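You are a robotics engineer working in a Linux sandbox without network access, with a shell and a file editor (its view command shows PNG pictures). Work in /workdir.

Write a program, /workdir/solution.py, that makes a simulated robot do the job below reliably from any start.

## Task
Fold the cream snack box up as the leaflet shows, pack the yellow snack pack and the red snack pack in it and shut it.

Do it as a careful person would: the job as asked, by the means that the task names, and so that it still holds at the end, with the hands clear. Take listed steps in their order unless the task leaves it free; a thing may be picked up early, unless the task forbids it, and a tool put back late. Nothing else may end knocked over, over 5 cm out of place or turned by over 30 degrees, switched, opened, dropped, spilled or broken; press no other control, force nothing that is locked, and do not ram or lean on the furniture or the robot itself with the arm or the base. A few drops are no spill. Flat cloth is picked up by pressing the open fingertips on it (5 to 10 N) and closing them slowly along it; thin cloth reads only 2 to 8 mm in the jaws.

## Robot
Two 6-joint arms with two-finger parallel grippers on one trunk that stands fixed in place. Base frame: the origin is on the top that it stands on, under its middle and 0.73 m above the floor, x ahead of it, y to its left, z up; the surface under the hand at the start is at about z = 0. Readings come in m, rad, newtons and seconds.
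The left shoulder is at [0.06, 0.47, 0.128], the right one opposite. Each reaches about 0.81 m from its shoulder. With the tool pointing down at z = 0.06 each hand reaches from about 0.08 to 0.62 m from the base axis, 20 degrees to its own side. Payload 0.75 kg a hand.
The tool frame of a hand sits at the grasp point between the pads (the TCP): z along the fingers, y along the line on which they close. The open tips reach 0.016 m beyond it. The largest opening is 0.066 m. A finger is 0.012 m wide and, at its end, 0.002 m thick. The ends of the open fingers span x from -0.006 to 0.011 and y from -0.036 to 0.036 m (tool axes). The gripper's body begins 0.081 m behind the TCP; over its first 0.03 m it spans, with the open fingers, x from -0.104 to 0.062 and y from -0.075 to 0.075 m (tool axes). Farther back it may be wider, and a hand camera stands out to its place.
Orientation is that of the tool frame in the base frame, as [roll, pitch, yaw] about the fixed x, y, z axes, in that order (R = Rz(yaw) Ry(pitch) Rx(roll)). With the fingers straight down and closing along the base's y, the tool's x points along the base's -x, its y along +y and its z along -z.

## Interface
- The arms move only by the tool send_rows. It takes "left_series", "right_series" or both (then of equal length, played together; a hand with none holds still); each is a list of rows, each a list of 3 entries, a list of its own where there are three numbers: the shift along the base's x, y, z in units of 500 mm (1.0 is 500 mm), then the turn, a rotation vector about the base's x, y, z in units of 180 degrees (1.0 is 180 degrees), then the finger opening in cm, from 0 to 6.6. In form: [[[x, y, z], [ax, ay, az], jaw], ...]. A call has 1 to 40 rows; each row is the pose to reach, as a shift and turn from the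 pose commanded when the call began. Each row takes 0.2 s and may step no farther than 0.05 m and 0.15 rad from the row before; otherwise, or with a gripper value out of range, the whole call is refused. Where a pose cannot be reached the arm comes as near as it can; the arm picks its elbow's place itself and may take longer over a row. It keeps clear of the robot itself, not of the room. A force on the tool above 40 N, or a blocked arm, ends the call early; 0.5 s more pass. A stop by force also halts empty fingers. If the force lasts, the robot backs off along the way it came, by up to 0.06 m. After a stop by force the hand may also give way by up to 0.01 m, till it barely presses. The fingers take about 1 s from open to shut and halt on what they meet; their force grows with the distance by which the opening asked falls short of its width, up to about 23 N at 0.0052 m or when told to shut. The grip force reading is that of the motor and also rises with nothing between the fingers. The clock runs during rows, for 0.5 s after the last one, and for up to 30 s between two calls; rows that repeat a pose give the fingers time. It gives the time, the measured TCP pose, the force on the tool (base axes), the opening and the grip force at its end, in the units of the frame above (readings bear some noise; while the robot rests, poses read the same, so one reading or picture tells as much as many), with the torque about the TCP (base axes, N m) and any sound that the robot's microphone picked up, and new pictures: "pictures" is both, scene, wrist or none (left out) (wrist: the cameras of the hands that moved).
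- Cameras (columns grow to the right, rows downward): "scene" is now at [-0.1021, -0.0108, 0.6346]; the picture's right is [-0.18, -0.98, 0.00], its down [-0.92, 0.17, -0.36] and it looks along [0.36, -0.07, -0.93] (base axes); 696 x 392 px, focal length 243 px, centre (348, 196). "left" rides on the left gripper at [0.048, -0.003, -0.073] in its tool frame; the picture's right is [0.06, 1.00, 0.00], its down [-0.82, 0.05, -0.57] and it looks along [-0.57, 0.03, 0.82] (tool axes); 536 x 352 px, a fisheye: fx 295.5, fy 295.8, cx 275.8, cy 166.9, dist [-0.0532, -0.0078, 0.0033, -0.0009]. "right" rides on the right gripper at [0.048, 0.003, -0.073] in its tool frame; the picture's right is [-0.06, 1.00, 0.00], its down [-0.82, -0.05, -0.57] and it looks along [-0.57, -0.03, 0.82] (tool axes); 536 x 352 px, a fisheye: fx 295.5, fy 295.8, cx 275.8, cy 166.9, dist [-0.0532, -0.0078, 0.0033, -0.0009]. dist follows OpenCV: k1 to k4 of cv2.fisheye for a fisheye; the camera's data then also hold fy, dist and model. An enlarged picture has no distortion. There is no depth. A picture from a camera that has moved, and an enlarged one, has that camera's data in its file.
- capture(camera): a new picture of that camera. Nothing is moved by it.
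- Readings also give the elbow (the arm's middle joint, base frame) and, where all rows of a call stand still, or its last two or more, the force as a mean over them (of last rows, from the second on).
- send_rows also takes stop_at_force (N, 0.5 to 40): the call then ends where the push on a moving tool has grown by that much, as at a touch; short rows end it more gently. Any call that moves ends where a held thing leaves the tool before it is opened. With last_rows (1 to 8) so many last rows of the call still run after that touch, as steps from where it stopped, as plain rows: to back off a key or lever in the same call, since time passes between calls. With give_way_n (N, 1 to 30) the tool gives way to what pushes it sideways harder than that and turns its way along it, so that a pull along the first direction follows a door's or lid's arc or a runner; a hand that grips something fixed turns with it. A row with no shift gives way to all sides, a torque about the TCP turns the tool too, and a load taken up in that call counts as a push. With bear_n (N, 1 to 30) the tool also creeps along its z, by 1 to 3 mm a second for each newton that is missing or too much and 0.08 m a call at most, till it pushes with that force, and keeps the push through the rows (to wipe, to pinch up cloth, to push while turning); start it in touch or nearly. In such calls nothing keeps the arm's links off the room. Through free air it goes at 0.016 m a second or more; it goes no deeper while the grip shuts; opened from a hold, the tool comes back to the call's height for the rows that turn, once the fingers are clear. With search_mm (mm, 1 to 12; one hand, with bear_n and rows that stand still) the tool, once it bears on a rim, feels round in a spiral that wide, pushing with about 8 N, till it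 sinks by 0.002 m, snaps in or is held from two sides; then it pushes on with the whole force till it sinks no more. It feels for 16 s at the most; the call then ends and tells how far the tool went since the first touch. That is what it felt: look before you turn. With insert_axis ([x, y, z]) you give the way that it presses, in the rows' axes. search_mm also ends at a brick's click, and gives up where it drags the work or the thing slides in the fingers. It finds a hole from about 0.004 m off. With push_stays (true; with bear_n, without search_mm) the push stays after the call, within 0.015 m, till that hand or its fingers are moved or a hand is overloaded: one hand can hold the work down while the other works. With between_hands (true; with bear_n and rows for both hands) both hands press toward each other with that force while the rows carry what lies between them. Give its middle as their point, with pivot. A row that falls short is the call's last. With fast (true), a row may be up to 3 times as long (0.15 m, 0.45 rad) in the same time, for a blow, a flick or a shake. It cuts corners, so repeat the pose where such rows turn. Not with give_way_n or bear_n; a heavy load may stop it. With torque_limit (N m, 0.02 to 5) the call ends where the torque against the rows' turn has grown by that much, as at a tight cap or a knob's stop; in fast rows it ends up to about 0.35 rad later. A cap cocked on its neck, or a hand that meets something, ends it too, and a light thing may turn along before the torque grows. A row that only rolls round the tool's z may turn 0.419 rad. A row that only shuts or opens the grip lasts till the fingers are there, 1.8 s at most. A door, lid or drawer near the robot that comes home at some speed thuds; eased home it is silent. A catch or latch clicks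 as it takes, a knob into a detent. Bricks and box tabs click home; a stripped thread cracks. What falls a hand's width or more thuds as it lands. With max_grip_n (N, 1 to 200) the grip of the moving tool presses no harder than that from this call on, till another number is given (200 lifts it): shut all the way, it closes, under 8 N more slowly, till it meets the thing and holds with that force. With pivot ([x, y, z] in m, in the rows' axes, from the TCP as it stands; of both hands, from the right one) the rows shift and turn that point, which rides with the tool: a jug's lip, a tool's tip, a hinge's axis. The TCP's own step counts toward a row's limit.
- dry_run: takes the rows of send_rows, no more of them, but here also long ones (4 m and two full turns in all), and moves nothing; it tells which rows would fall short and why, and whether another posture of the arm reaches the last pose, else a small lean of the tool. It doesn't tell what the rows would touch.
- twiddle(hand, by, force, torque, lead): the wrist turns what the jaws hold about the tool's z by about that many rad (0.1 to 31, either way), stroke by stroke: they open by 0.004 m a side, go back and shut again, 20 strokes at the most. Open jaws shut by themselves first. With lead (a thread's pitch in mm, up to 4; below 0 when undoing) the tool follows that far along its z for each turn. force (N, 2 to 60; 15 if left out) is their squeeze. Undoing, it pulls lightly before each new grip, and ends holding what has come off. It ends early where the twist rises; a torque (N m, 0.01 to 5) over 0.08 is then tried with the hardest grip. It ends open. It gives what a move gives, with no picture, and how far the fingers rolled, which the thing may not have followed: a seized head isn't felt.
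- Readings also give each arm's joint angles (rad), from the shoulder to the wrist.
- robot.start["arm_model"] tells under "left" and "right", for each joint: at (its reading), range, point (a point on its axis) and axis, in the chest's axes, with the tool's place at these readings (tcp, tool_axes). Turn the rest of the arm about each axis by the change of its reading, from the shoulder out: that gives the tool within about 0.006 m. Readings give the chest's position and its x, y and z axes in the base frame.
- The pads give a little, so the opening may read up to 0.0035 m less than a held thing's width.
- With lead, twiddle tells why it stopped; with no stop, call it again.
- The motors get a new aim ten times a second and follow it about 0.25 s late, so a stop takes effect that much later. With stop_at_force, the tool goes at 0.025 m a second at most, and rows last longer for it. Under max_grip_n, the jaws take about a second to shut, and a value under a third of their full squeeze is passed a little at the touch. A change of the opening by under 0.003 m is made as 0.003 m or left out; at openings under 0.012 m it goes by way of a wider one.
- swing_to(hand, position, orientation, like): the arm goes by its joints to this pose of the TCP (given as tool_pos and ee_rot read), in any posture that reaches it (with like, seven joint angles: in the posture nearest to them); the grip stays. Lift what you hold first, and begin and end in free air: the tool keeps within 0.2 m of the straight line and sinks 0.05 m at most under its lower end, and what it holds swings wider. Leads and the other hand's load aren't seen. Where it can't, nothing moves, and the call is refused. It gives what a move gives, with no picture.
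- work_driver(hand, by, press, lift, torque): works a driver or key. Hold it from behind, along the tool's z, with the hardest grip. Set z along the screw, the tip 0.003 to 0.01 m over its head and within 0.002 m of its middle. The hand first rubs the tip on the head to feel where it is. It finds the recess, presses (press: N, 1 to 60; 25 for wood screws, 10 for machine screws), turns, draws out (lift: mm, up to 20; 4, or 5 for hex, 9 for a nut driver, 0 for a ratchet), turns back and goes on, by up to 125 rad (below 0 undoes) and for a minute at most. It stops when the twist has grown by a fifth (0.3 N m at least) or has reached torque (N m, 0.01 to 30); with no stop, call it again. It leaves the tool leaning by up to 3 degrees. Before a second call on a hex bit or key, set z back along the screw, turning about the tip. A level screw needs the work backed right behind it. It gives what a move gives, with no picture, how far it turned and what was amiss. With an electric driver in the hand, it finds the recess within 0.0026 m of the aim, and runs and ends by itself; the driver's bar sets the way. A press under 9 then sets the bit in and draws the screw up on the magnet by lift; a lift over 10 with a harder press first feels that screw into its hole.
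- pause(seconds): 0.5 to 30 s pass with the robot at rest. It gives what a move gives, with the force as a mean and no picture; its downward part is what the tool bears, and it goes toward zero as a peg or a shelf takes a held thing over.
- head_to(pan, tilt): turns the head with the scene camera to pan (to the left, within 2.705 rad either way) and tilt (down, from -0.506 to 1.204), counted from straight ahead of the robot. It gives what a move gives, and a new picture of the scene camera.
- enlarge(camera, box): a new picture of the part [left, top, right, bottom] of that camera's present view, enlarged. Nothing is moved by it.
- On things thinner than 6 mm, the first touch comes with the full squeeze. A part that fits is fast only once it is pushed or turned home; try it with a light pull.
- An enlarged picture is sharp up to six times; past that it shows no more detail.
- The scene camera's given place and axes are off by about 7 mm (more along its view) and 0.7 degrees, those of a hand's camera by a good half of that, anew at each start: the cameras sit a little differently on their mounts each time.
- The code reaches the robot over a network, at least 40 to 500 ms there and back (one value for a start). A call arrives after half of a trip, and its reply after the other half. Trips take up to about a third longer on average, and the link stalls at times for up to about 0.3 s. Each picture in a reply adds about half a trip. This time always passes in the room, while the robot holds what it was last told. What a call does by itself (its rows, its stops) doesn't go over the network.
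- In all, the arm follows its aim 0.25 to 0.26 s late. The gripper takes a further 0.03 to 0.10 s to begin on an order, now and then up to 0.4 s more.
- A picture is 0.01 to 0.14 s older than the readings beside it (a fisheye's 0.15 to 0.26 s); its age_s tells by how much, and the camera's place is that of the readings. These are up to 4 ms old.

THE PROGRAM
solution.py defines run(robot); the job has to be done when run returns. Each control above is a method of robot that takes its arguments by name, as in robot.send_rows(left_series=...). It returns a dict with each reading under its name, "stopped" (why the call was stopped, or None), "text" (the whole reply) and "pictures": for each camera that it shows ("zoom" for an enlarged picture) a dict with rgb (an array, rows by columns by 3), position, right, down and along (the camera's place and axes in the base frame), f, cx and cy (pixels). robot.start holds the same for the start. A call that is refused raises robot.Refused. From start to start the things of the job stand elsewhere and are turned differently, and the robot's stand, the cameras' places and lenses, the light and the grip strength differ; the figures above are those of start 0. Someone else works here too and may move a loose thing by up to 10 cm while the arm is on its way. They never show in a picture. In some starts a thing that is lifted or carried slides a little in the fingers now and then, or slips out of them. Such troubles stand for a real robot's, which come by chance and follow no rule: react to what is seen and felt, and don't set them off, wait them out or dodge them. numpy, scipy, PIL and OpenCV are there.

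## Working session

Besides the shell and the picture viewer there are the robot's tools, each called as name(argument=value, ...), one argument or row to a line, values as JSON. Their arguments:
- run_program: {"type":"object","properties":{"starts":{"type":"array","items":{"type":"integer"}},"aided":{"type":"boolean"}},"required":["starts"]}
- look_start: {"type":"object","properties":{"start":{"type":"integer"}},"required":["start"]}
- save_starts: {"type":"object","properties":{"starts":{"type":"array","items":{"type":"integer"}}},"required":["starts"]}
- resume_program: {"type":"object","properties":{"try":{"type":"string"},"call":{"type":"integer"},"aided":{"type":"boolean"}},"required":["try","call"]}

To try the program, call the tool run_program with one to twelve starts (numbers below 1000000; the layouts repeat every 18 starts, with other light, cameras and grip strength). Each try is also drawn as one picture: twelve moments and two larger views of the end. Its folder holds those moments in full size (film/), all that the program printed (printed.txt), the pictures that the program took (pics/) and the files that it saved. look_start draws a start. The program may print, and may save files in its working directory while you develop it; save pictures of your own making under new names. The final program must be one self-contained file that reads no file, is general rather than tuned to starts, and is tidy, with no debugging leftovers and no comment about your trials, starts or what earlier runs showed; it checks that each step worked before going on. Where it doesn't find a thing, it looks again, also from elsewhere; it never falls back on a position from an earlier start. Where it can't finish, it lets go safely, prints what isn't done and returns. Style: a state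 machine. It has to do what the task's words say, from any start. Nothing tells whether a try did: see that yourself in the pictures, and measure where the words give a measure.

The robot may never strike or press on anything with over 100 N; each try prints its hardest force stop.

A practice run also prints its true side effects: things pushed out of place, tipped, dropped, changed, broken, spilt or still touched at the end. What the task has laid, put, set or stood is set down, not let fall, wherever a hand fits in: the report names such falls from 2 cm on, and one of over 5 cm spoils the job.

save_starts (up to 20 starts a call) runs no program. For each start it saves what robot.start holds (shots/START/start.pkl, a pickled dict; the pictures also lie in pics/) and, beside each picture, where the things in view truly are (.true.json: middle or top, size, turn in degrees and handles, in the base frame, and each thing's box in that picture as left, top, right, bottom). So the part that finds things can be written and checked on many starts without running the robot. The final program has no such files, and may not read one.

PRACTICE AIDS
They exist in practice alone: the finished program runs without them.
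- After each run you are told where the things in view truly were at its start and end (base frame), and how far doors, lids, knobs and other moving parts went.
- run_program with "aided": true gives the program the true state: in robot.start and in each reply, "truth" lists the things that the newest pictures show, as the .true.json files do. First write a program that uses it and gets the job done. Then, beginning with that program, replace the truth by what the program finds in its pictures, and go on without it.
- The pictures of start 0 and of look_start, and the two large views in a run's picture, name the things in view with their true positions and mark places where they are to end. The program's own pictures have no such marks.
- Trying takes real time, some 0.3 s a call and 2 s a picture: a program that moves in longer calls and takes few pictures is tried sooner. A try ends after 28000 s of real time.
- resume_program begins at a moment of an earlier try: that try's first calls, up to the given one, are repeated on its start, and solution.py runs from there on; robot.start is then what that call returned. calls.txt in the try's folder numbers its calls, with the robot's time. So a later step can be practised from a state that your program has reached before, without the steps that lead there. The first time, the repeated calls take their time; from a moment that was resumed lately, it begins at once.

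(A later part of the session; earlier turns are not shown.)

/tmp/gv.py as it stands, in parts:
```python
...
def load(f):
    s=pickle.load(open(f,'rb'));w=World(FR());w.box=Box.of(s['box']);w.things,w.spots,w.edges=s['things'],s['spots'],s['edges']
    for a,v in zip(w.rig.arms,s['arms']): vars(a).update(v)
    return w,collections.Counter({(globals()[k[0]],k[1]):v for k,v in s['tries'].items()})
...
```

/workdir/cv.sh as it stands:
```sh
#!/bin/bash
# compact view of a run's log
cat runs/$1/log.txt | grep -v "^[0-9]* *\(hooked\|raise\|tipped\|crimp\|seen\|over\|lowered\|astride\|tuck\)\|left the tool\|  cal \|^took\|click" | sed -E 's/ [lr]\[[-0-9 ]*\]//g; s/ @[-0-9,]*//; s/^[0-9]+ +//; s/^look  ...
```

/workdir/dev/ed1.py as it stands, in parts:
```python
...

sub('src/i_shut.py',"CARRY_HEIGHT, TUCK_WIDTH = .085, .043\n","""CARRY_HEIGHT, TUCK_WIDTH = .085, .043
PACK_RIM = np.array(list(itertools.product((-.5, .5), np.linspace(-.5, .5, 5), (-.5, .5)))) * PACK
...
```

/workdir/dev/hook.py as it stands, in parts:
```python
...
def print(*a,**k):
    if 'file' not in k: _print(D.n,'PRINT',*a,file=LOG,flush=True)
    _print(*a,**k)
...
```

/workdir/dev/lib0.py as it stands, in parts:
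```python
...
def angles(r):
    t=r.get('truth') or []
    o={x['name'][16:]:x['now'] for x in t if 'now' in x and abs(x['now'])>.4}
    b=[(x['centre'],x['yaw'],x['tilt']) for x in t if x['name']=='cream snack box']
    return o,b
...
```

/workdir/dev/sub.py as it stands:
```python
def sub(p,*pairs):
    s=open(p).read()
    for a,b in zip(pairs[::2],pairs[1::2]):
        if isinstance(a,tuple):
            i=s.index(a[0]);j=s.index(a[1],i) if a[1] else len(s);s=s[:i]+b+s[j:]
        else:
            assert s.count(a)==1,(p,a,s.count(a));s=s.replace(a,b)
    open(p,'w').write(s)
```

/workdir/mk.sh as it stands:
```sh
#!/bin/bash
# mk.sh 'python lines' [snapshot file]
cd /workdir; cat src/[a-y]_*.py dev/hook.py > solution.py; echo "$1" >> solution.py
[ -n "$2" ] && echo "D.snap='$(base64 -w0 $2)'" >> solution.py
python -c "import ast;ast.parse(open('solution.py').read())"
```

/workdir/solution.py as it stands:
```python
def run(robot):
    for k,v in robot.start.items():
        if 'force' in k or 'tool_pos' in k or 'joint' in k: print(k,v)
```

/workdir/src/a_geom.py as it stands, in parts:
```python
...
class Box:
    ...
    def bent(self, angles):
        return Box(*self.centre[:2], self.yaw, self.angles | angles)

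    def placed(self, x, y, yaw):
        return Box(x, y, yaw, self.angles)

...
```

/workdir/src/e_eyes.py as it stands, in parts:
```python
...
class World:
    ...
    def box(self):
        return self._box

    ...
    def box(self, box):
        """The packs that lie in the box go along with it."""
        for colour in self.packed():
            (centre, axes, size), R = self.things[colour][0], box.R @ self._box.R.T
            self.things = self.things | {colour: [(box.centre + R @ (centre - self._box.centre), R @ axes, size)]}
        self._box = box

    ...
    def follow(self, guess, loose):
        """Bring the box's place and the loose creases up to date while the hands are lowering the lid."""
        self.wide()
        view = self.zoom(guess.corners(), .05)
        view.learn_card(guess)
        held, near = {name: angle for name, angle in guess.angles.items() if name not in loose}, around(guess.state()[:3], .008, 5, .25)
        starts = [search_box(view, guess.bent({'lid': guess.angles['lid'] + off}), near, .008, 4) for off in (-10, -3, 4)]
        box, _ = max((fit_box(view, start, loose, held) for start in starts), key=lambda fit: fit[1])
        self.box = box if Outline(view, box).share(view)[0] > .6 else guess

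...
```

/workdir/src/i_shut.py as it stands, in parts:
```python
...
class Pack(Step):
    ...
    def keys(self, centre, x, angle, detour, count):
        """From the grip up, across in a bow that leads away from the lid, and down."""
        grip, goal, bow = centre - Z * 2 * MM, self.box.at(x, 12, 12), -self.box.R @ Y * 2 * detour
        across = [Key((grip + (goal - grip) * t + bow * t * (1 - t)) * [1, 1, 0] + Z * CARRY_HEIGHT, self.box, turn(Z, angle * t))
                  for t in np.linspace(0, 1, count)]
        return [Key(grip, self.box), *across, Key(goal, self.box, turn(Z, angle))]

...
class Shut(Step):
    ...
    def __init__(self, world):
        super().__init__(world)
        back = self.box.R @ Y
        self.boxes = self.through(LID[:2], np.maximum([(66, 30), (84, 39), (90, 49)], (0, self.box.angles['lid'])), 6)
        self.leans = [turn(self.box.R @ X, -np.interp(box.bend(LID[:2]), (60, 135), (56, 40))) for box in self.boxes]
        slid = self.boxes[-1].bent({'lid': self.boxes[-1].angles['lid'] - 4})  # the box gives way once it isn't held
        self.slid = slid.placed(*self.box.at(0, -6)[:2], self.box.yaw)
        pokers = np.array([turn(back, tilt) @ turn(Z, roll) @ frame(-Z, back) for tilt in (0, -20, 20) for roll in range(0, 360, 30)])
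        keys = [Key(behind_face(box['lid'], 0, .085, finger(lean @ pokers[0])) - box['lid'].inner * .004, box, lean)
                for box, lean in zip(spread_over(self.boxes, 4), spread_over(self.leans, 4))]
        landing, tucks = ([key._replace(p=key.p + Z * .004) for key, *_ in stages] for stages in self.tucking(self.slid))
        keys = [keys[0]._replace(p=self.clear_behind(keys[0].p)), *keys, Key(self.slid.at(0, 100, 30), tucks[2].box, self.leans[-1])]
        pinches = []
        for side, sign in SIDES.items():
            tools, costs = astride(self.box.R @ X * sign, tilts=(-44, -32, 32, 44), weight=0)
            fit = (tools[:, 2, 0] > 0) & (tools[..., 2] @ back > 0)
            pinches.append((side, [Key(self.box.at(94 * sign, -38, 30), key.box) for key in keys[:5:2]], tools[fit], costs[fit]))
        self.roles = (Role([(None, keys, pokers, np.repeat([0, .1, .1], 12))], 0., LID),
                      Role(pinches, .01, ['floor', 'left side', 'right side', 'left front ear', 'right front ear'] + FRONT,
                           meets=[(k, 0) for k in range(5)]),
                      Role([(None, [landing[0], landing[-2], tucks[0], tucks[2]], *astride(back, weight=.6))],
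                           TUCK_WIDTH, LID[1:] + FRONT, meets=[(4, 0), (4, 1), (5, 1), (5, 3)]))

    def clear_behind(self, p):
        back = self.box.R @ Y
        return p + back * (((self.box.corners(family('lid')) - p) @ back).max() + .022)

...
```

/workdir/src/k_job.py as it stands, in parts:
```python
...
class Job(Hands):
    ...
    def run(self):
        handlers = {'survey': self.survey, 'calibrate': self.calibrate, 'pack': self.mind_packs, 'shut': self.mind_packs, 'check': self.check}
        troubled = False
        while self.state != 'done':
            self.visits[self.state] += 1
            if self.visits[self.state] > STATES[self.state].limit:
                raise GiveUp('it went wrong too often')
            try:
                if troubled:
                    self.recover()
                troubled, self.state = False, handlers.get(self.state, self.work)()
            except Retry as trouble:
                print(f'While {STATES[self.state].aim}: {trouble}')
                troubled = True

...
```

```bash
cd /workdir; grep -l "has been moved\|not where it was\| moved" runs/*/log.txt | head -20; grep -h "has been moved\|not where it was\| moved" runs/08*/log.txt | cut -c1-160| head; cat src/d_see.py
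```

```text
runs/027_start6/log.txt
runs/080_start0/log.txt
runs/080_start5/log.txt
runs/082_start16/log.txt
runs/082_start4/log.txt
runs/083_start11/log.txt
runs/083_start17/log.txt
runs/083_start34/log.txt
862   look B0 L13 P0(5) RW64? @220,-92,-56 e1,-2,-0.4 0.83 x6 leaflet moved
927 PRINT While folding the wings in: the box has been moved
943 PRINT While folding the wings in: the box has been moved
759 PRINT While folding the wings in: the box has been moved
777 PRINT While folding the wings in: the box has been moved
810 PRINT While packing the snack packs: the red snack pack is not where it was
827 PRINT While packing the snack packs: the red snack pack is not where it was
643   look B45(37) L3(7) @270,160,-58 e1,4,1.1 tilt3 0.82  leaflet moved
691   look LB87(92) B37(28) L-2(0) P1(-4) LW84 @182,231,-32 e2,5,1.0 tilt6 0.71 x4 board moved
796   look B44(37) L16(22) @144,-98,-113 e2,5,-0.0 0.87  leaflet moved


# ---------------------------------------------------------------- pictures
# Pixels and directions in a picture are complex numbers: column + 1j * row.

DIRECTIONS = 12


class View:
    """A picture, the camera that took it, and the edges in it."""

    def __init__(self, picture, p=None, R=None):
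        self.picture, self.rgb = picture, np.ascontiguousarray(picture['rgb'])
        self.p, self.R = self.given(picture) if p is None else (p, R)
        self.free = np.ones(self.rgb.shape[:2], np.uint8)
        self.bare, self.shadows, self.fields = np.zeros(self.free.shape, np.float32), 0, {}

    def slopes(self):
        """For each direction of a normal, the squared slopes across a short stretch of edge, along it, and broadly across it."""
        light, steps, slopes = np.log(self.rgb + np.float32(25)), np.arange(-5., 6), []
        broad = cv2.GaussianBlur(light, (0, 0), 2.5)
        broad = np.gradient(broad, axis=1), np.gradient(broad, axis=0)
        for angle in np.arange(DIRECTIONS) * np.pi / DIRECTIONS:
            u = (steps + 1j * steps[:, None]) * np.exp(-1j * angle)
            bell = np.exp(-(u.real / .85) ** 2 / 2 - (u.imag / 2.2) ** 2 / 2)
            images = [cv2.filter2D(light, -1, np.float32(bell * v / (bell * v * v).sum())) for v in (u.real, u.imag)]
            images.append(cv2.addWeighted(broad[0], np.cos(angle), broad[1], np.sin(angle), 0))
            slopes.append([cv2.transform(image * image, np.ones((1, 3))) for image in images])
        return np.swapaxes(slopes, 0, 1)

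    def learn_card(self, box):
        """Mark what is clearly bluer than the card is here, and so cannot be card; from now on, pass over the soft edges of shadows."""
        self.shadows = 1
        light = np.log(cv2.GaussianBlur(self.rgb, (0, 0), 1) + np.float32(8))
        warmth, u = light[..., 0] - light[..., 2], self.project(np.array([box.at(x, y, 3) for x in range(-80, 81, 16) for y in range(-72, 73, 16)]))
        card = np.quantile(self.read(warmth, u), .35)
        self.bare = np.clip((card - .16 - cv2.dilate(warmth, np.ones((3, 3)))) / .08, 0, 1) * self.free

    @staticmethod
    def given(picture):
        axes = np.column_stack([picture[axis] for axis in ('right', 'down', 'along')])
        return np.array(picture['position'], float), matrix(rotvec(axes))

    def pose(self, mount):
        """The camera's pose once it is shifted and turned a little in its own axes."""
        return self.p + mount[..., :3] @ self.R.T, self.R @ matrix(mount[..., 3:])

    def project(self, points, mount=None):
        p, R = (self.p, self.R) if mount is None else self.pose(mount)
        d, lens = (points - p[..., None, :]) @ R, self.picture
        u = d[..., 0] + 1j * d[..., 1]
        if lens.get('model') == 'fisheye':
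            angle = np.minimum(np.arctan2(np.abs(u), d[..., 2]), 1.5)
            u = u / (np.abs(u) + 1e-12) * angle * np.polyval([*lens['dist'][::-1], 1], angle ** 2)
        else:
            u = u / np.maximum(d[..., 2], 1e-3)
        return u.real * lens['f'] + lens['cx'] - .5 + 1j * (u.imag * lens.get('fy', lens['f']) + lens['cy'] - .5)

    def pixel(self, point):
        """How long a pixel is at that point."""
        return np.linalg.norm(point - self.p) / self.picture['f']

    def normals(self, points, tangents):
        return 1j * np.exp(1j * np.angle(self.project(points + tangents * 1e-4) - self.project(points)))

    @staticmethod
    def read(image, u):
        flat = u.ravel()
        flat = np.r_[flat, np.zeros(-len(flat) % 1024)].reshape(-1, 1024)
        values = cv2.remap(image, np.float32(flat.real), np.float32(flat.imag), cv2.INTER_LINEAR)
        return values.reshape(flat.size, *image.shape[2:])[:u.size].reshape(u.shape + image.shape[2:])

    def edges(self, u, normals, blur=0., faint=.035):
        """How clearly an edge with this normal runs through each pixel: 1 at most, below 0 if it runs across."""
        if (blur, faint) not in self.fields:
            across, along, broad = self.slopes
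            fields = (np.maximum(across - broad * self.shadows, 0) - along) / (across + along + faint ** 2) * self.free
            fields = [cv2.GaussianBlur(field, (0, 0), blur) * np.float32(1 + .5 * blur * blur) ** .5 for field in fields] if blur else fields
            self.fields = dict(list(self.fields.items())[-3:])  # they are large, so only the latest are kept
            self.fields[blur, faint] = np.minimum(np.pad(fields, ((0, 0), (2, 2), (0, 0))), 1).reshape(-1, self.free.shape[1])
        rows, k = len(self.free), np.round(np.angle(normals) / np.pi * DIRECTIONS) % DIRECTIONS
        return self.read(self.fields[blur, faint], u.real + 1j * (np.clip(u.imag, -1, rows) + 2 + k * (rows + 4)))

    def hide(self, points):
        """Mark what the convex body round these points covers."""
        u = self.project(points[(points - self.p) @ self.R[:, 2] > .03])
        if len(u):
            cv2.fillConvexPoly(self.free, cv2.convexHull(np.int32(np.column_stack([u.real, u.imag]))), 0)

    def top(self, centre, reach, step):
        """The level plane through the centre as seen from above, rows along x; and its points."""
        steps = np.arange(-reach, reach, step)
        points = centre + steps[:, None, None] * X + steps[:, None] * Y
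        return self.read(self.rgb, self.project(points)), points


# ---------------------------------------------------------------- the box in a picture

PLACE_SPREAD = np.array([.01, .01, .05])
RANGES = {name: range(-50 if 'ear' in name else -24 if 'wing' in name else -4, {'front wall': 70, 'lid flap': 100}.get(name, 116), 2)
          for name in CREASES}
# What is scanned, in this order, if one of these panels is in doubt.
SCANS = ([({name: RANGES[name]}, [name]) for name in CREASES if name.endswith('side')]
         + [({'front wall': range(0, 70, 5), 'inner wall': range(-6, 100, 6)}, FRONT),
            ({'back wall': range(0, 94, 4), 'lid': range(-3, 99, 3)}, family('back wall'))]
         + [({name: RANGES[name]}, [name]) for name in CREASES if not name.endswith('side')])
FLAT_LOW, FLAT_HIGH = (np.array([pick(outline, 0) for *_, outline in PANELS.values()])[:, None] * MM for pick in (np.min, np.max))


class Outline:
    """The card's edges as a view would show them: where the face ends, and how wide the cut face or line is beside it."""

    def __init__(self, view, box):
        points, out, inner = box.rim()
        self.side = np.sign(((view.p - points) * inner).sum(-1))[..., None]
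        self.points, self.tangents = self.face(box), np.cross(inner, out)
        self.at, self.normals = view.project(self.points), view.normals(self.points, self.tangents)
        band = view.project(np.where(RIM_PRINT[:, None], self.points - out * FRAME_LINE, points - inner * self.side * CARD / 2)) - self.at
        self.band = self.normals * (band / self.normals).real * (RIM_PRINT | RIM_CUT & (((view.p - points) * out).sum(-1) > 0))
        R, t = box.moves()
        start, eye = ((p - t[..., None, :]) @ R - Z * CARD / 2 for p in (self.points[..., None, :, :], view.p))
        part = start[..., 2:] / (start[..., 2:] - eye[..., 2:] + 1e-12)
        hit = (start + (eye - start) * part)[..., :2]
        hidden = (((hit > FLAT_LOW) & (hit < FLAT_HIGH)).all(-1) & (part[..., 0] > .002) & (part[..., 0] < 1)).any(-2)
        bends = np.stack([box.yaw * 0] + [np.abs(box.angles[name]) for name in CREASES], -1)[..., RIM_PANEL]
        self.shown = ~hidden & (RIM_CUT | RIM_CREASE & (bends > 35) | RIM_PRINT & (self.side[..., 0] < 0))
        weight = np.float32(self.shown * view.read(view.free, self.at))
        self.weight = weight / np.maximum(self.crowd(weight, RIM_SPACING * MM / view.pixel(points.reshape(-1, 3).mean(0))), 1)
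        self.astray = view.read(view.bare, view.project(points - out * 3 * MM))

    def crowd(self, weight, spacing):
        """How many edges run through each point's place in the picture; together they count as one."""
        at = np.complex64(self.at)
        apart = (at[..., None, :] - at[..., None]) * np.complex64(self.normals.conj()[..., None])
        near = np.maximum(1 - np.abs(apart.real) / 3.5, 0) * np.maximum(1 - np.abs(apart.imag) / np.float32(2 * spacing), 0)
        return (near @ weight[..., None])[..., 0] / 2

    def face(self, box):
        points, out, inner = box.rim()
        return points + (inner * self.side - out * (self.side > 0) * RIM_CREASE[:, None]) * CARD / 2

    def clarity(self, view, blur=0.):
        return (view.edges(self.at, self.normals, blur) + view.edges(self.at + self.band, self.normals, blur)) / 2

    def score(self, view, blur=0.):
        """Edges that show count for this outline; those that fail to, and card where there is none, against it."""
        return (self.weight * (self.clarity(view, blur) - .22) - self.astray).sum(-1)

    def share(self, view, names=PANELS):
        """What part of these panels' edges shows where it should, and of how many points."""
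        weight = self.weight * np.isin(RIM_PANEL, [list(PANELS).index(name) for name in names])
        return weight @ (self.clarity(view) > .3) / max(weight.sum(), 1), weight.sum()

    def offsets(self, view, reach):
        """How far along its normal each point's edge was found, and how clearly."""
        steps = np.arange(-reach - 1, reach + 1.1, .5)
        u, normals = self.at[:, None] + self.normals[:, None] * steps, self.normals[:, None]
        profile = sum(np.sqrt(np.maximum(view.edges(v, normals, faint=.15), 0)) for v in (u, u + self.band[:, None])) / 2
        before, here, after = profile[:, :-2], profile[:, 1:-1], profile[:, 2:]
        peaks = (here > before) * (here >= after) * np.minimum(here, .45) * (1 - .5 * (steps[1:-1] / (reach + 1)) ** 2)
        pick = np.arange(len(u)), np.argmax(peaks + .1 * here * (peaks > 0), 1)
        a, b, c = before[pick], here[pick], after[pick]
        return steps[1:-1][pick[1]] + .25 * np.clip((a - c) / (a - 2 * b + c - 1e-9), -1, 1), np.clip(peaks[pick] / .15 - .7, 0, 1)


def refine(view, box, spread, reaches, expected=None):
    """Fit the box's state and then the camera's mount, as far as they have a spread, to the edges.

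    The view is moved by the fit. Returns the box and the information matrix of what was fitted.
    """
    free = np.flatnonzero(spread)
    spread, moved = spread[free], np.zeros(6)
    prior = np.r_[(expected or box).state(), moved][free]
    for reach in reaches:
        outline, state = Outline(view, box), np.r_[box.state(), np.zeros(6)]
        offsets, clear = outline.offsets(view, reach)
        trials = state + np.eye(len(state))[free] * 1e-5
        u = view.project(outline.face(Box.of(trials[:, :-6])), trials[:, -6:])
        J = ((u - outline.at) / outline.normals).real.T / 1e-5
        step, off = np.zeros(len(free)), np.r_[box.state(), moved][free] - prior
        for scale in np.geomspace(reach * .7, max(.5, reach * .12), 6):
            weights = outline.weight * clear / (1 + ((J @ step - offsets) / scale) ** 2) ** 2 / (2 * scale) ** 2
            pull = 1 / (spread ** 2 + (off + step) ** 2 / 4)
            information = J.T @ (J * weights[:, None]) + np.diag(pull)
            step = np.linalg.solve(information, J.T @ (weights * offsets) - pull * off)
        state[free] += step
        box, moved = Box.of(state[:-6]), moved + state[-6:]
        view.p, view.R = view.pose(state[-6:])
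    return box, information


def places(xs, ys, yaws):
    return np.stack(np.meshgrid(xs, ys, yaws), -1).reshape(-1, 3)


def around(place, step, n, arm):
    """A grid of places round one, in steps that move a point at that distance from it alike."""
    steps = np.arange(-n, n + 1) * step
    return place + places(steps, steps, steps / arm)


def search(view, points, tangents, candidates, step, keep):
    """The places, best first and with their scores, at which these edges of a rigid thing show; hidden ones count a little."""
    def scores(trials, blur):
        R = np.swapaxes(about(2, trials[:, 2]), 1, 2)
        at = points @ R + (trials * [1, 1, 0])[:, None]
        u = view.project(at)
        return (view.edges(u, view.normals(at, tangents @ R), round(blur / pixel, 1)) + .35 * (1 - view.read(view.free, u))).mean(1)

    pixel, arm = view.pixel(candidates.mean(0) * [1, 1, 0]), np.linalg.norm(points[:, :2], axis=1).mean()
    coarse, found = np.concatenate([scores(part, step * .6) for part in np.array_split(candidates, len(candidates) // 2000 + 1)]), []
    for _ in range(keep):
        place = candidates[np.argmax(coarse)]
        coarse[np.linalg.norm((candidates - place) * [1, 1, arm], axis=1) < 2.5 * step] = -1
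        for fine in step / 2, step / 4, step / 8:
            trials = around(place, fine, 2, arm)
            values = scores(trials, max(fine * .6, pixel / 2))
            place = trials[np.argmax(values)]
        found.append((values.max(), place))
    return sorted(found, key=lambda pair: -pair[0])


def search_box(view, box, candidates, step, keep=8):
    """The box in the best of these places, its creases as they are."""
    outline = Outline(view, box)
    pick = np.flatnonzero(outline.shown & (RIM_PRINT | (outline.points[:, 2] < .07)))
    pick = pick[::len(pick) // 110 + 1]
    found = search(view, (outline.points[pick] - box.centre) @ box.R, outline.tangents[pick] @ box.R, candidates, step, keep)
    return max((box.placed(*place) for _, place in found), key=lambda box: Outline(view, box).score(view, 1.))


def surprise(box, guess, loose):
    """How unlikely it is that the creases are so far from the guess; loose ones and the lid's hinges give readily."""
    return sum((2.5 if name in (*loose, *LID[:2]) else 6) * (np.hypot(1, (box.angles[name] - guess.angles[name]) / 20) - 1) for name in CREASES)


def scan(view, box, ranges, guess, loose):
    """The box with the angles, out of all these, that fit best; card doesn't go through the table."""
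    grid = np.array(list(itertools.product(*ranges.values())), float)
    states = np.tile(box.state(), (len(grid) + 1, 1))
    states[1:, [3 + CREASES.index(name) for name in ranges]] = grid
    scores = -surprise(Box.of(states), guess, loose)
    for part in np.array_split(np.arange(len(states)), len(states) // 6 + 1):
        outline = Outline(view, Box.of(states[part]))
        scores[part] += outline.score(view, 1.2 * len(ranges)) - 20 * (outline.points[..., 2].min(1) < -5 * MM)
    return Box.of(states[np.argmax(scores)])


def fit_box(view, guess, loose, held=None):
    """The box as the view shows it, and how well it fits. Loose creases, and panels that don't show as guessed, are searched for."""
    held = held or held_angles(guess)
    guess = guess.bent({name: 0. for name in CREASES if abs(guess.angles[name]) < 3} | held)
    box = search_box(view, guess, around(guess.state()[:3], 5 * MM, 4, .15), 5 * MM, 2)
    spread = [0. if name in held else 8. if name in loose else 2. if guess.angles[name] else .5 for name in CREASES]
    spread = np.r_[PLACE_SPREAD, spread, np.zeros(6)]
    box, _ = refine(view, box, spread, (6, 4, 3))
    for _ in range(3):
        before = box
        for ranges, panels in SCANS:
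            outline = Outline(view, box)
            unclear = any(share < .55 and points > 4 for share, points in (outline.share(view, [name]) for name in panels))
            if (unclear or set(ranges) & set(loose)) and not set(ranges) & set(held):
                box = scan(view, box, ranges, guess, loose)
        box, _ = refine(view, box, spread, (4, 3, 2))
        if np.abs(box.state() - before.state()).max() < 1.5:
            break
    return box, Outline(view, box).score(view) - surprise(box, guess, loose)
```

```bash
cd /workdir; for r in 083_start11 083_start17 083_start34; do echo == $r; grep -B3 -A3 "has been moved\|not where it was" runs/$r/log.txt | cut -c1-130; done | head -70; ls runs | grep -c . ; grep -il "moved\b" runs/08[34]*/printed.txt
```

```text
== 083_start11
!! 733 stopped in row 19 (left hand): the arm was blocked (upper arm on something outside); the commanded pose is now < recover224
737   look B29? @244,-99,-8 e7,-10,0.4 0.88 
741 Pack red 0.4 l[3 1]
747 PRINT While packing the snack packs: the box has been moved
754   look B14(20) L17 LW86 @241,-102,-14 e7,-11,-0.1 0.87 
758 Carry for Raise B to 120,-134,-29 2.9 r[0 0]
773   look B21 LW88? @121,-133,-30 e7,-11,-0.1 0.86 
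== 083_start17
== 083_start34
694   look B29 P67 @144,-90,-37 e3,9,-0.1 0.91 
702 Pack yellow 0.0 l[ 0 -3]
707     seen [-2.6 -2.7  0. ] 0.2 l [-162.6  222.1   65.7] e [0.1 0.8 0.7] F [ 0.3  0.2 -1.5] w66 
716 PRINT While packing the snack packs: the box has been moved
723   look P67(63) LW94(92) @166,-262,-51 e4,10,0.5 0.88 
727 Carry for Pack yellow to 120,-149,-51 6.7 r[0 0]
741   look LW92? @119,-149,-51 e4,10,0.1 0.93 
745 Pack yellow 0.2 l[-1  3]
750     seen [-2.3 -2.4  0. ] -0.3 l [-245.3  229.2   65.2] e [0.7 0.  0.2] F [-0.7  0.3 -0.7] w66 
764 PRINT While packing the snack packs: the box has been moved
771   look L20 @126,-154,-56 e4,10,-0.4 0.93 
775 Carry for Pack yellow to 145,-74,-26 1.8 r[0 0]
788   look @144,-75,-26 e4,10,0.2 0.87 
794 Pack yellow 1.7 l[-1 -5]
801     seen [-2.3 -2.   0. ] 0.3 l [-115.8  233.4   64.5] e [-1.1 -0.4 -0.5] F [ 0.1 -1.2 -1.1] w66 
812 PRINT While packing the snack packs: the box has been moved
821   look T79 I100 B36 @177,-279,-34 e5,11,0.2 0.90 x3
825 Carry for Pack yellow to 145,-124,-49 12.3 r[0 3]
840   look @144,-122,-50 e5,11,0.3 0.86 
124
runs/083_start11/printed.txt
runs/083_start34/printed.txt
```

```bash
cd /workdir; cat > /tmp/mv.py <<'E'
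import glob,pickle,sys,numpy as np
for r in sys.argv[1:]:
    last={};o=[]
    for f in sorted(glob.glob(r+'/look*.pkl')):
        T=pickle.load(open(f,'rb'))['T']
        for k in 'yellow snack pack','red snack pack','small board','box leaflet':
            if k in T:
                c=np.array(T[k]['centre'])
                if k in last and np.linalg.norm(c-last[k])>.004 and (last[k][2]>.017 or 'pack' not in k): o.append('%s:%s%d'%(f[-8:-4],k[0:3],np.linalg.norm(c-last[k])*1e3))
                last[k]=c
    print(r,*o)
E
python /tmp/mv.py runs/083_* runs/084_*
```

```text
runs/083_start10
runs/083_start11 0707:yel269 0901:red181
runs/083_start17 0233:box84 0796:yel253 0820:red256
runs/083_start19 0198:box4 0214:box7 0618:yel155 0640:red319
runs/083_start34 0862:yel270 0900:red325
runs/083_start9 0716:yel262 0739:red299
runs/084_start27 0697:yel269 0736:red220 0799:sma13
runs/084_start28 0795:yel285 0821:red244
runs/084_start30 0778:yel299 0802:red133
runs/084_start37 0614:yel283 0657:red279
runs/084_start41 0684:yel219 0710:red326
runs/084_start49 0271:box4 0902:yel233 0947:red343
```

```bash
cd /workdir; export OMP_NUM_THREADS=1 OPENBLAS_NUM_THREADS=1; tail -22 runs/084_start27/log.txt | cut -c1-170; python - <<'E'
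import glob,pickle
for f in sorted(glob.glob('runs/084_start27/look07*.pkl')):
    T=pickle.load(open(f,'rb'))['T'];print(f[-8:-4],T['small board']['centre'],T['small board']['yaw'],T['cream snack box']['centre'])
E
PYTHONPATH=dev python - <<'E'
from sub import sub
sub('/workdir/src/k_job.py',"            except Retry as trouble:\n                print(f'While","            except (Retry, ValueError) as trouble:  # the latter from a fit that finds no answer\n                print(f'While")
E
python dev/smoke.py 13
```

```text
701 Carry for Pack red to 219,-39,177 2.1 r[ 0 -3]
714   look @220,-39,178 e5,2,-0.9 0.88 
718 Pack red 0.0 l[0 0]
723     seen [ 0.  -0.3  0. ] -0.1 l [ -30.  -199.1   64.8] e [-0.3  0.7 -0.2] F [ 0.  -0.5 -0.7] w66 
729     over l [36.3 10.9 85.7] e [ 0.3 -1.1  0.7] F [-0.7  3.2  0.9] w53 
736   look B27? @220,-39,178 e5,2,-0.9 0.89 
744 Shut L 0.3 r[3 0] l[0 7] l[0 0]
756     lowered r [ -3.   25.4 110.3] e [-3.   0.8 -0.4] F [-1.8 -2.8 -1.2] w0 B90 L46 P68
759   look LS91 LB90(86) T85(80) I94(99) B90 L41 @212,-22,178 e4,2,-0.2 0.86 x3
765     astride l [  8.7 -71.8 116.8] e [0.3 0.9 1.3] F [ 0.9 -2.3 -1.3] w43 B90 L60 P78
767   look T85(80) I94(99) L60 P78 @212,-20,177 e4,2,-0.1 0.88 x3
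770     tuck l [  9.6 -76.   96.9] e [ 1.1  0.7 -1.3] F [ 1.2 -1.8 -1.3] w43 B88 L70 P80
778     tuck l [  9.7 -68.7  90.4] e [1.2 0.8 0.2] F [ 1.2 -0.9 -1. ] w43 B86 L74 P94
782     tuck l [  7.7 -73.8  64.2] e [-0.8  0.4  0.9] F [-1.5  3.2 -1.3] w43 B87 L84 P96
784     tuck l [  4.9 -94.2  64.6] e [-3.6 -4.2 -1.6] F [-0.1  1.7 -1. ] w64 B87 L85 P92
791   look T85(80) I94(99) B87 L85 P92(85) @208,3,173 e4,2,0.1 0.87 
791 PressShut L 0.0 l[0 0]
799   look T85(80) I94(99) L94 P86 @208,2,173 e4,2,0.1 0.84 
802   look T80? I99? B88? P88? LW89? @209,2,173 e4,2,0.0 0.83 
802 PRINT The box is folded, packed and shut.
END done LS91 RS90 LF90 RF90 LB90 RB89 F90 T85 I94 B88 L94 P86 LW92 RW90
took 1540s, 802 calls, clock 1690 {'send_rows': 1029, 'swing_to': 5, 'head_to': 3, 'enlarge': 26, 'capture': 107, 'pause': 127}
0714 [0.206, 0.171, 0.005] -15.0 [0.215, -0.042, 0.002]
0736 [0.206, 0.171, 0.005] -15.0 [0.215, -0.042, 0.002]
0759 [0.206, 0.171, 0.005] -15.0 [0.209, -0.024, 0.002]
0767 [0.206, 0.171, 0.005] -15.0 [0.208, -0.022, 0.002]
0791 [0.206, 0.171, 0.005] -15.0 [0.205, 0.001, 0.002]
0799 [0.204, 0.184, 0.005] -12.0 [0.205, 0.001, 0.002]
[2.8>70,-189,-177] Ralr0.6 RaLSl0.5 [7.4>105,-209,-177] Rarr0.2 RaRSr0.3 EaLBr0.2 [3.0>70,-189,-177] EaRBr0.2 EaLFl0.2 [6.2>70,-149,-252b70] EaRFl0.8 RaLS2r0.7 RaRS2l0.7 TiFr0.6 [1.0>85,-189,-213] RaFl0.2 [12.0>145,-74,-213] RoFl0.5 [3.3>145,-139,-243] TiBl0.2 RaBr0.1 [12.0>145,-84,-213] TwLWr0.2 [1.6>169,-49,-183] TwRWr0.0 [3.0>169,-39,-203] CrRWr1.9 [3.1>145,-189,-288b20] CrLWr0.4 [2.5>134,-124,-243] TwPr0.1 Payl0.3 [12.0>169,-39,-183] Parl0.1 [3.5>194,140,-183] ShLr0.3 PrLl0.0 done sim 1419
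```

View /workdir/runs/084_start27/film.png

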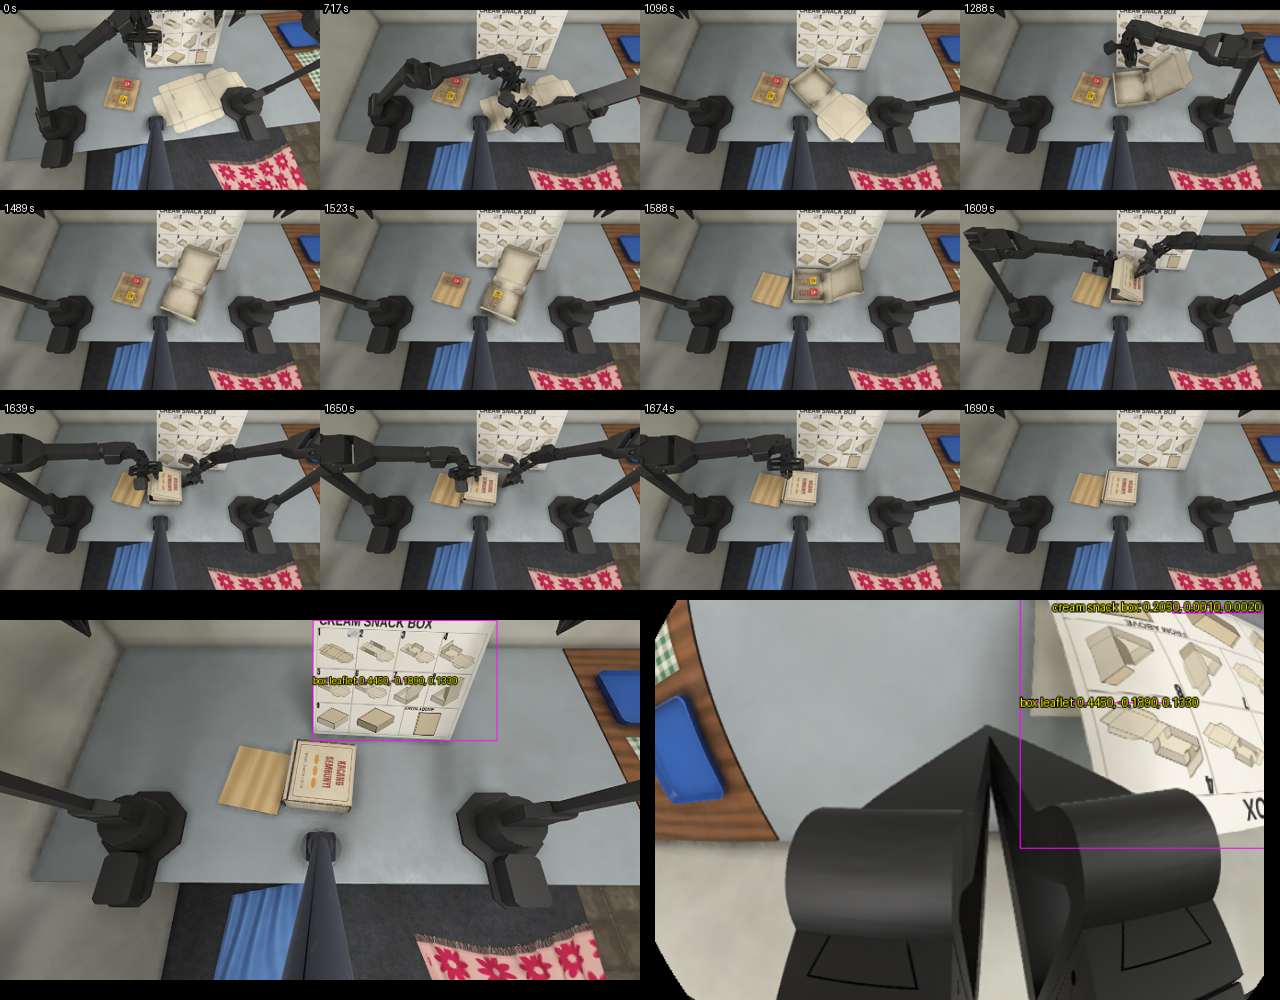

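```bash
cd /workdir; for s in 28 37 49 30 41; do echo == $s; tac runs/084_start$s/log.txt | sed '/[0-9] Shut L/q' | tac | grep -v "PRINT\|END\|took" | sed -E 's/T[0-9]+\(80\) I[0-9]+\(99\)//; s/ e \[[^]]*\]//; s/ +/ /g' | cut -c1-100 | head -11; done
```

```text
== 28
829 Shut L 0.3 r[3 0] l[0 7] l[0 0]
841 lowered r [ -2.3 25.4 110.7] F [-0.1 -2.9 -1.1] w0 B90 L44 P67
844 look RB90(86) B90 L40 @211,3,-179 e3,3,0.6 0.85 x3
849 astride l [ 9.4 -73.8 119. ] F [ 0.8 -2.3 -0.9] w43 B90 L60 P75
851 look RB90(86) L60 P75 @211,5,-179 e3,4,0.5 0.89 x3
854 tuck l [ 9.4 -78.1 98.5] F [-0. -1.3 -0.7] w43 B88 L70 P78
859 tuck l [ 9.4 -70.4 90.8] F [ 1.3 0.5 -1.3] w43 B86 L74 P97
863 tuck l [ 7.6 -76.4 63.1] F [ 0.9 -0.6 -0.3] w43 B87 L84 P94
865 tuck l [ 8.6 -95.6 63.8] F [-0.2 1.1 -1. ] w64 B87 L85 P92
872 look LB90(95) B87(91) L85(81) P92(74) RW93(106) @214,24,-177 e3,-1,0.8 0.87 
872 PressShut L 0.0 l[0 0]
== 37
681 Shut L 0.1 r[3 0] l[0 7] l[0 0]
693 lowered r [ -2.9 24.7 110.6] F [-1.1 -2.7 -0.3] w0 B91 L44 P67
696 look RB96 B89 L38 RW94(91) @247,46,178 e9,-3,-0.1 0.81 x3
701 astride l [ 9.3 -75.8 117.2] F [ 0.9 -1.5 -1.1] w43 B91 L60 P78
703 look L60 P78 @246,50,178 e9,-3,-0.5 0.87 x3
706 tuck l [ 10.4 -80.4 97.9] F [ 2.3 -2.6 -0.2] w43 B89 L70 P78
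712 tuck l [ 11.1 -73.5 90.9] F [ 1.1 -0.8 -1. ] w42 B87 L73 P96
717 tuck l [ 11.3 -78.7 63.5] F [-0. 0.5 -1.9] w42 B87 L84 P93
719 tuck l [ 9.6 -97.2 64.9] F [-1. 1.2 -1.2] w65 B87 L85 P92
726 look LB90(92) RB90(97) B87 L85 P92(79) @245,64,178 e9,-3,-0.2 0.94 
726 PressShut L 0.0 l[0 0]
== 49
973 Shut L 1.2 r[0 0] l[0 7] l[-5 0]
987 lowered r [ 0.2 24.5 108.8] F [-0.8 -0.3 -2.9] w0 B90 L42 P67
990 look RS92 RB90(87) B90 L40 @150,-134,117 e1,2,-0.0 0.82 x3
996 astride l [ 3.1 -77.7 117.1] F [ 3.8 -0.7 -0.3] w43 B90 L62 P71
998 look LB90(88) L62 P71 @151,-135,117 e1,1,-0.1 0.85 x3
1001 tuck l [ 3.9 -78.7 95.3] F [ 0.2 0.9 -1.6] w43 B89 L71 P84
1007 tuck l [ 1. -69.3 90. ] F [0.5 1.3 0.6] w43 B86 L76 P106
1010 tuck l [ 1.6 -76.3 64.4] F [ 0.2 3.4 -1.8] w43 B87 L85 P105
1012 tuck l [ 2.5 -95.2 67.4] F [-1.9 0.7 -0.1] w64 B87 L85 P92
1021 look B87 L85 P92(88) LW94(89) @167,-124,115 e1,1,-0.9 0.83 
1021 PressShut L 0.0 r[0 0]
== 30
830 Shut L 0.1 l[0 0] r[0 7] r[3 0]
843 lowered l [ -2.3 22.9 108.3] F [ 4.3 -3.4 -2. ] w0 B90 L46 P66
846 look RB90(87) B90 L40 @147,-113,-29 e11,2,0.3 0.74 x3
851 astride r [ 7.7 -78.1 117.3] F [ 1.2 -2.2 -0.8] w44 B90 L61 P76
853 look L61(63) P76(70) @143,-117,-29 e11,2,0.5 0.91 x3
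856 tuck r [ 8.1 -84.5 98.3] F [ 1.2 -0.9 0.1] w43 B90 L69 P78
862 tuck r [ 7.7 -76.5 90.7] F [ 0.5 1.1 -1.2] w43 B87 L73 P96
865 tuck r [ 6.8 -81.2 63.7] F [-0.3 1.1 -2.1] w43 B87 L84 P96
867 tuck r [ 7.6 -97.7 66.3] F [-0.6 0.1 -0.9] w64 B87 L84 P92
874 look LB90(93) B87(96) L85(76) P92(86) LW91(100) @138,-126,-29 e15,10,-0.0 0.89 
874 PressShut L 0.0 r[0 0]
== 41
722 Shut L 0.4 l[0 0] r[0 7] r[-3 0]
734 lowered l [ -1.2 23.1 109.8] F [-0. -0.8 -2.3] w0 B90 L42 P67
737 look LB90(86) RB90(86) B89 L39 @159,63,-43 e3,2,0.4 0.85 x3
743 astride r [ 1.6 -79.5 117.5] F [ 1.6 -2.2 -1.6] w43 B90 L61 P76
745 look LB90(86) RB90(86) B90 L61 P76(73) @158,63,-43 e2,1,0.2 0.84 x3
748 tuck r [ 1.5 -82.1 96.6] F [ 1.4 -1.1 -1. ] w44 B87 L72 P78
751 tuck r [ -0.1 -74.4 90.9] F [ 0.7 1.5 -1.7] w44 B87 L73 P99
755 tuck r [ 1.8 -79.7 63.1] F [-1.7 1.7 1.5] w42 B87 L84 P100
757 tuck r [ 0.7 -100.1 64.1] F [-1.6 1.8 -1.1] w64 B87 L86 P92
765 look LB89(86) RB90(86) B87 L86 P91(102) @147,48,-46 e3,2,0.3 0.82 x4
765 PressShut L 0.1 l[-3 -1]
```

```bash
cd /workdir; export OMP_NUM_THREADS=1 OPENBLAS_NUM_THREADS=1; PYTHONPATH=dev python - <<'E'
from sub import sub
sub('src/i_shut.py',"""        slid = self.boxes[-1].bent({'lid': self.boxes[-1].angles['lid'] - 4})  # the box gives way once it isn't held
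        self.slid = slid.placed(*self.box.at(0, -6)[:2], self.box.yaw)
""","""        slid = self.boxes[-1].bent({'lid': self.boxes[-1].angles['lid'] - 7})  # the box gives way once it isn't held
        self.slid, shut = (box.placed(*self.box.at(0, y)[:2], self.box.yaw) for box, y in ((slid, -16), (slid.bent(self.expected), -36)))
""","""        keys = [keys[0]._replace(p=self.clear_behind(keys[0].p)), *keys, Key(self.slid.at(0, 100, 30), tucks[2].box, self.leans[-1])]
""","""        keys = [keys[0]._replace(p=self.clear_behind(keys[0].p)), *keys,
                *(Key(self.slid.at(0, 100, 30), box, self.leans[-1]) for box in (tucks[2].box, shut))]
""")
sub('src/e_eyes.py',"for off in (-10, -3, 4)]","for off in (-8, -2, 4)]")
E
(python dev/plan.py 13 9 3 16 8 > /tmp/p1.txt 2>&1 & python dev/plan.py 12 4 15 14 0 > /tmp/p2.txt 2>&1; wait); cat /tmp/p1.txt /tmp/p2.txt | sed -E 's/: .* (Tw|Cr)P/ ... P/'
```

```text
13 95,-253,-168 ... Pr0.1 Payl0.3 [12.0>169,-39,-183] Parl0.1 [3.5>184,115,-183] ShLr0.2 PrLl0.0 62s
9 115,-201,-167 ... Pr0.1 Payl0.2 [1.6>180,-89,-238] Parl0.1 ShLr0.4 PrLr0.0 50s
3 98,-185,149 ... Pr0.1 Payl0.2 [11.6>194,-14,178] Parl0.0 ShLr0.4 PrLl0.0 81s
16 82,-209,178 ... Pr0.1 Payl0.2 Parr0.2 [5.5>194,50,178b20] ShLr0.2 PrLl0.0 55s
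8 218,135,9 ... Pr0.3 Payr0.1 Parr0.2 [3.3>229,100,-137] ShLr0.1 PrLl0.0 60s
12 108,-270,169 ... Pr0.1 Payl0.4 [9.2>159,-89,157] Parl0.1 [12.0>184,90,178] ShLr0.2 PrLl0.0 69s
4 31,-185,145 ... Pr0.1 Payl0.3 Parl0.7 ShLr0.5 PrLr0.0 62s
15 115,-211,162 ... Pr0.1 Payl0.2 Parr0.2 [1.7>169,-114,319] ShLl0.1 PrLr0.0 79s
14 188,69,-7 ... Pl0.1 Payr0.0 Parr0.7 [8.5>180,115,-136] ShLr0.1 PrLl0.0 95s
0 124,-226,-169 ... Pr0.1 Payl0.2 Parl0.6 [3.5>155,-124,-43] ShLl0.1 PrLr0.0 44s
```

```bash
cd /workdir; rm -rf old/src_086; cp -r src old/src_086; ./mk.sh "D.notes=('tipped','Pack','Shut')"
```

```text
(no output)
```

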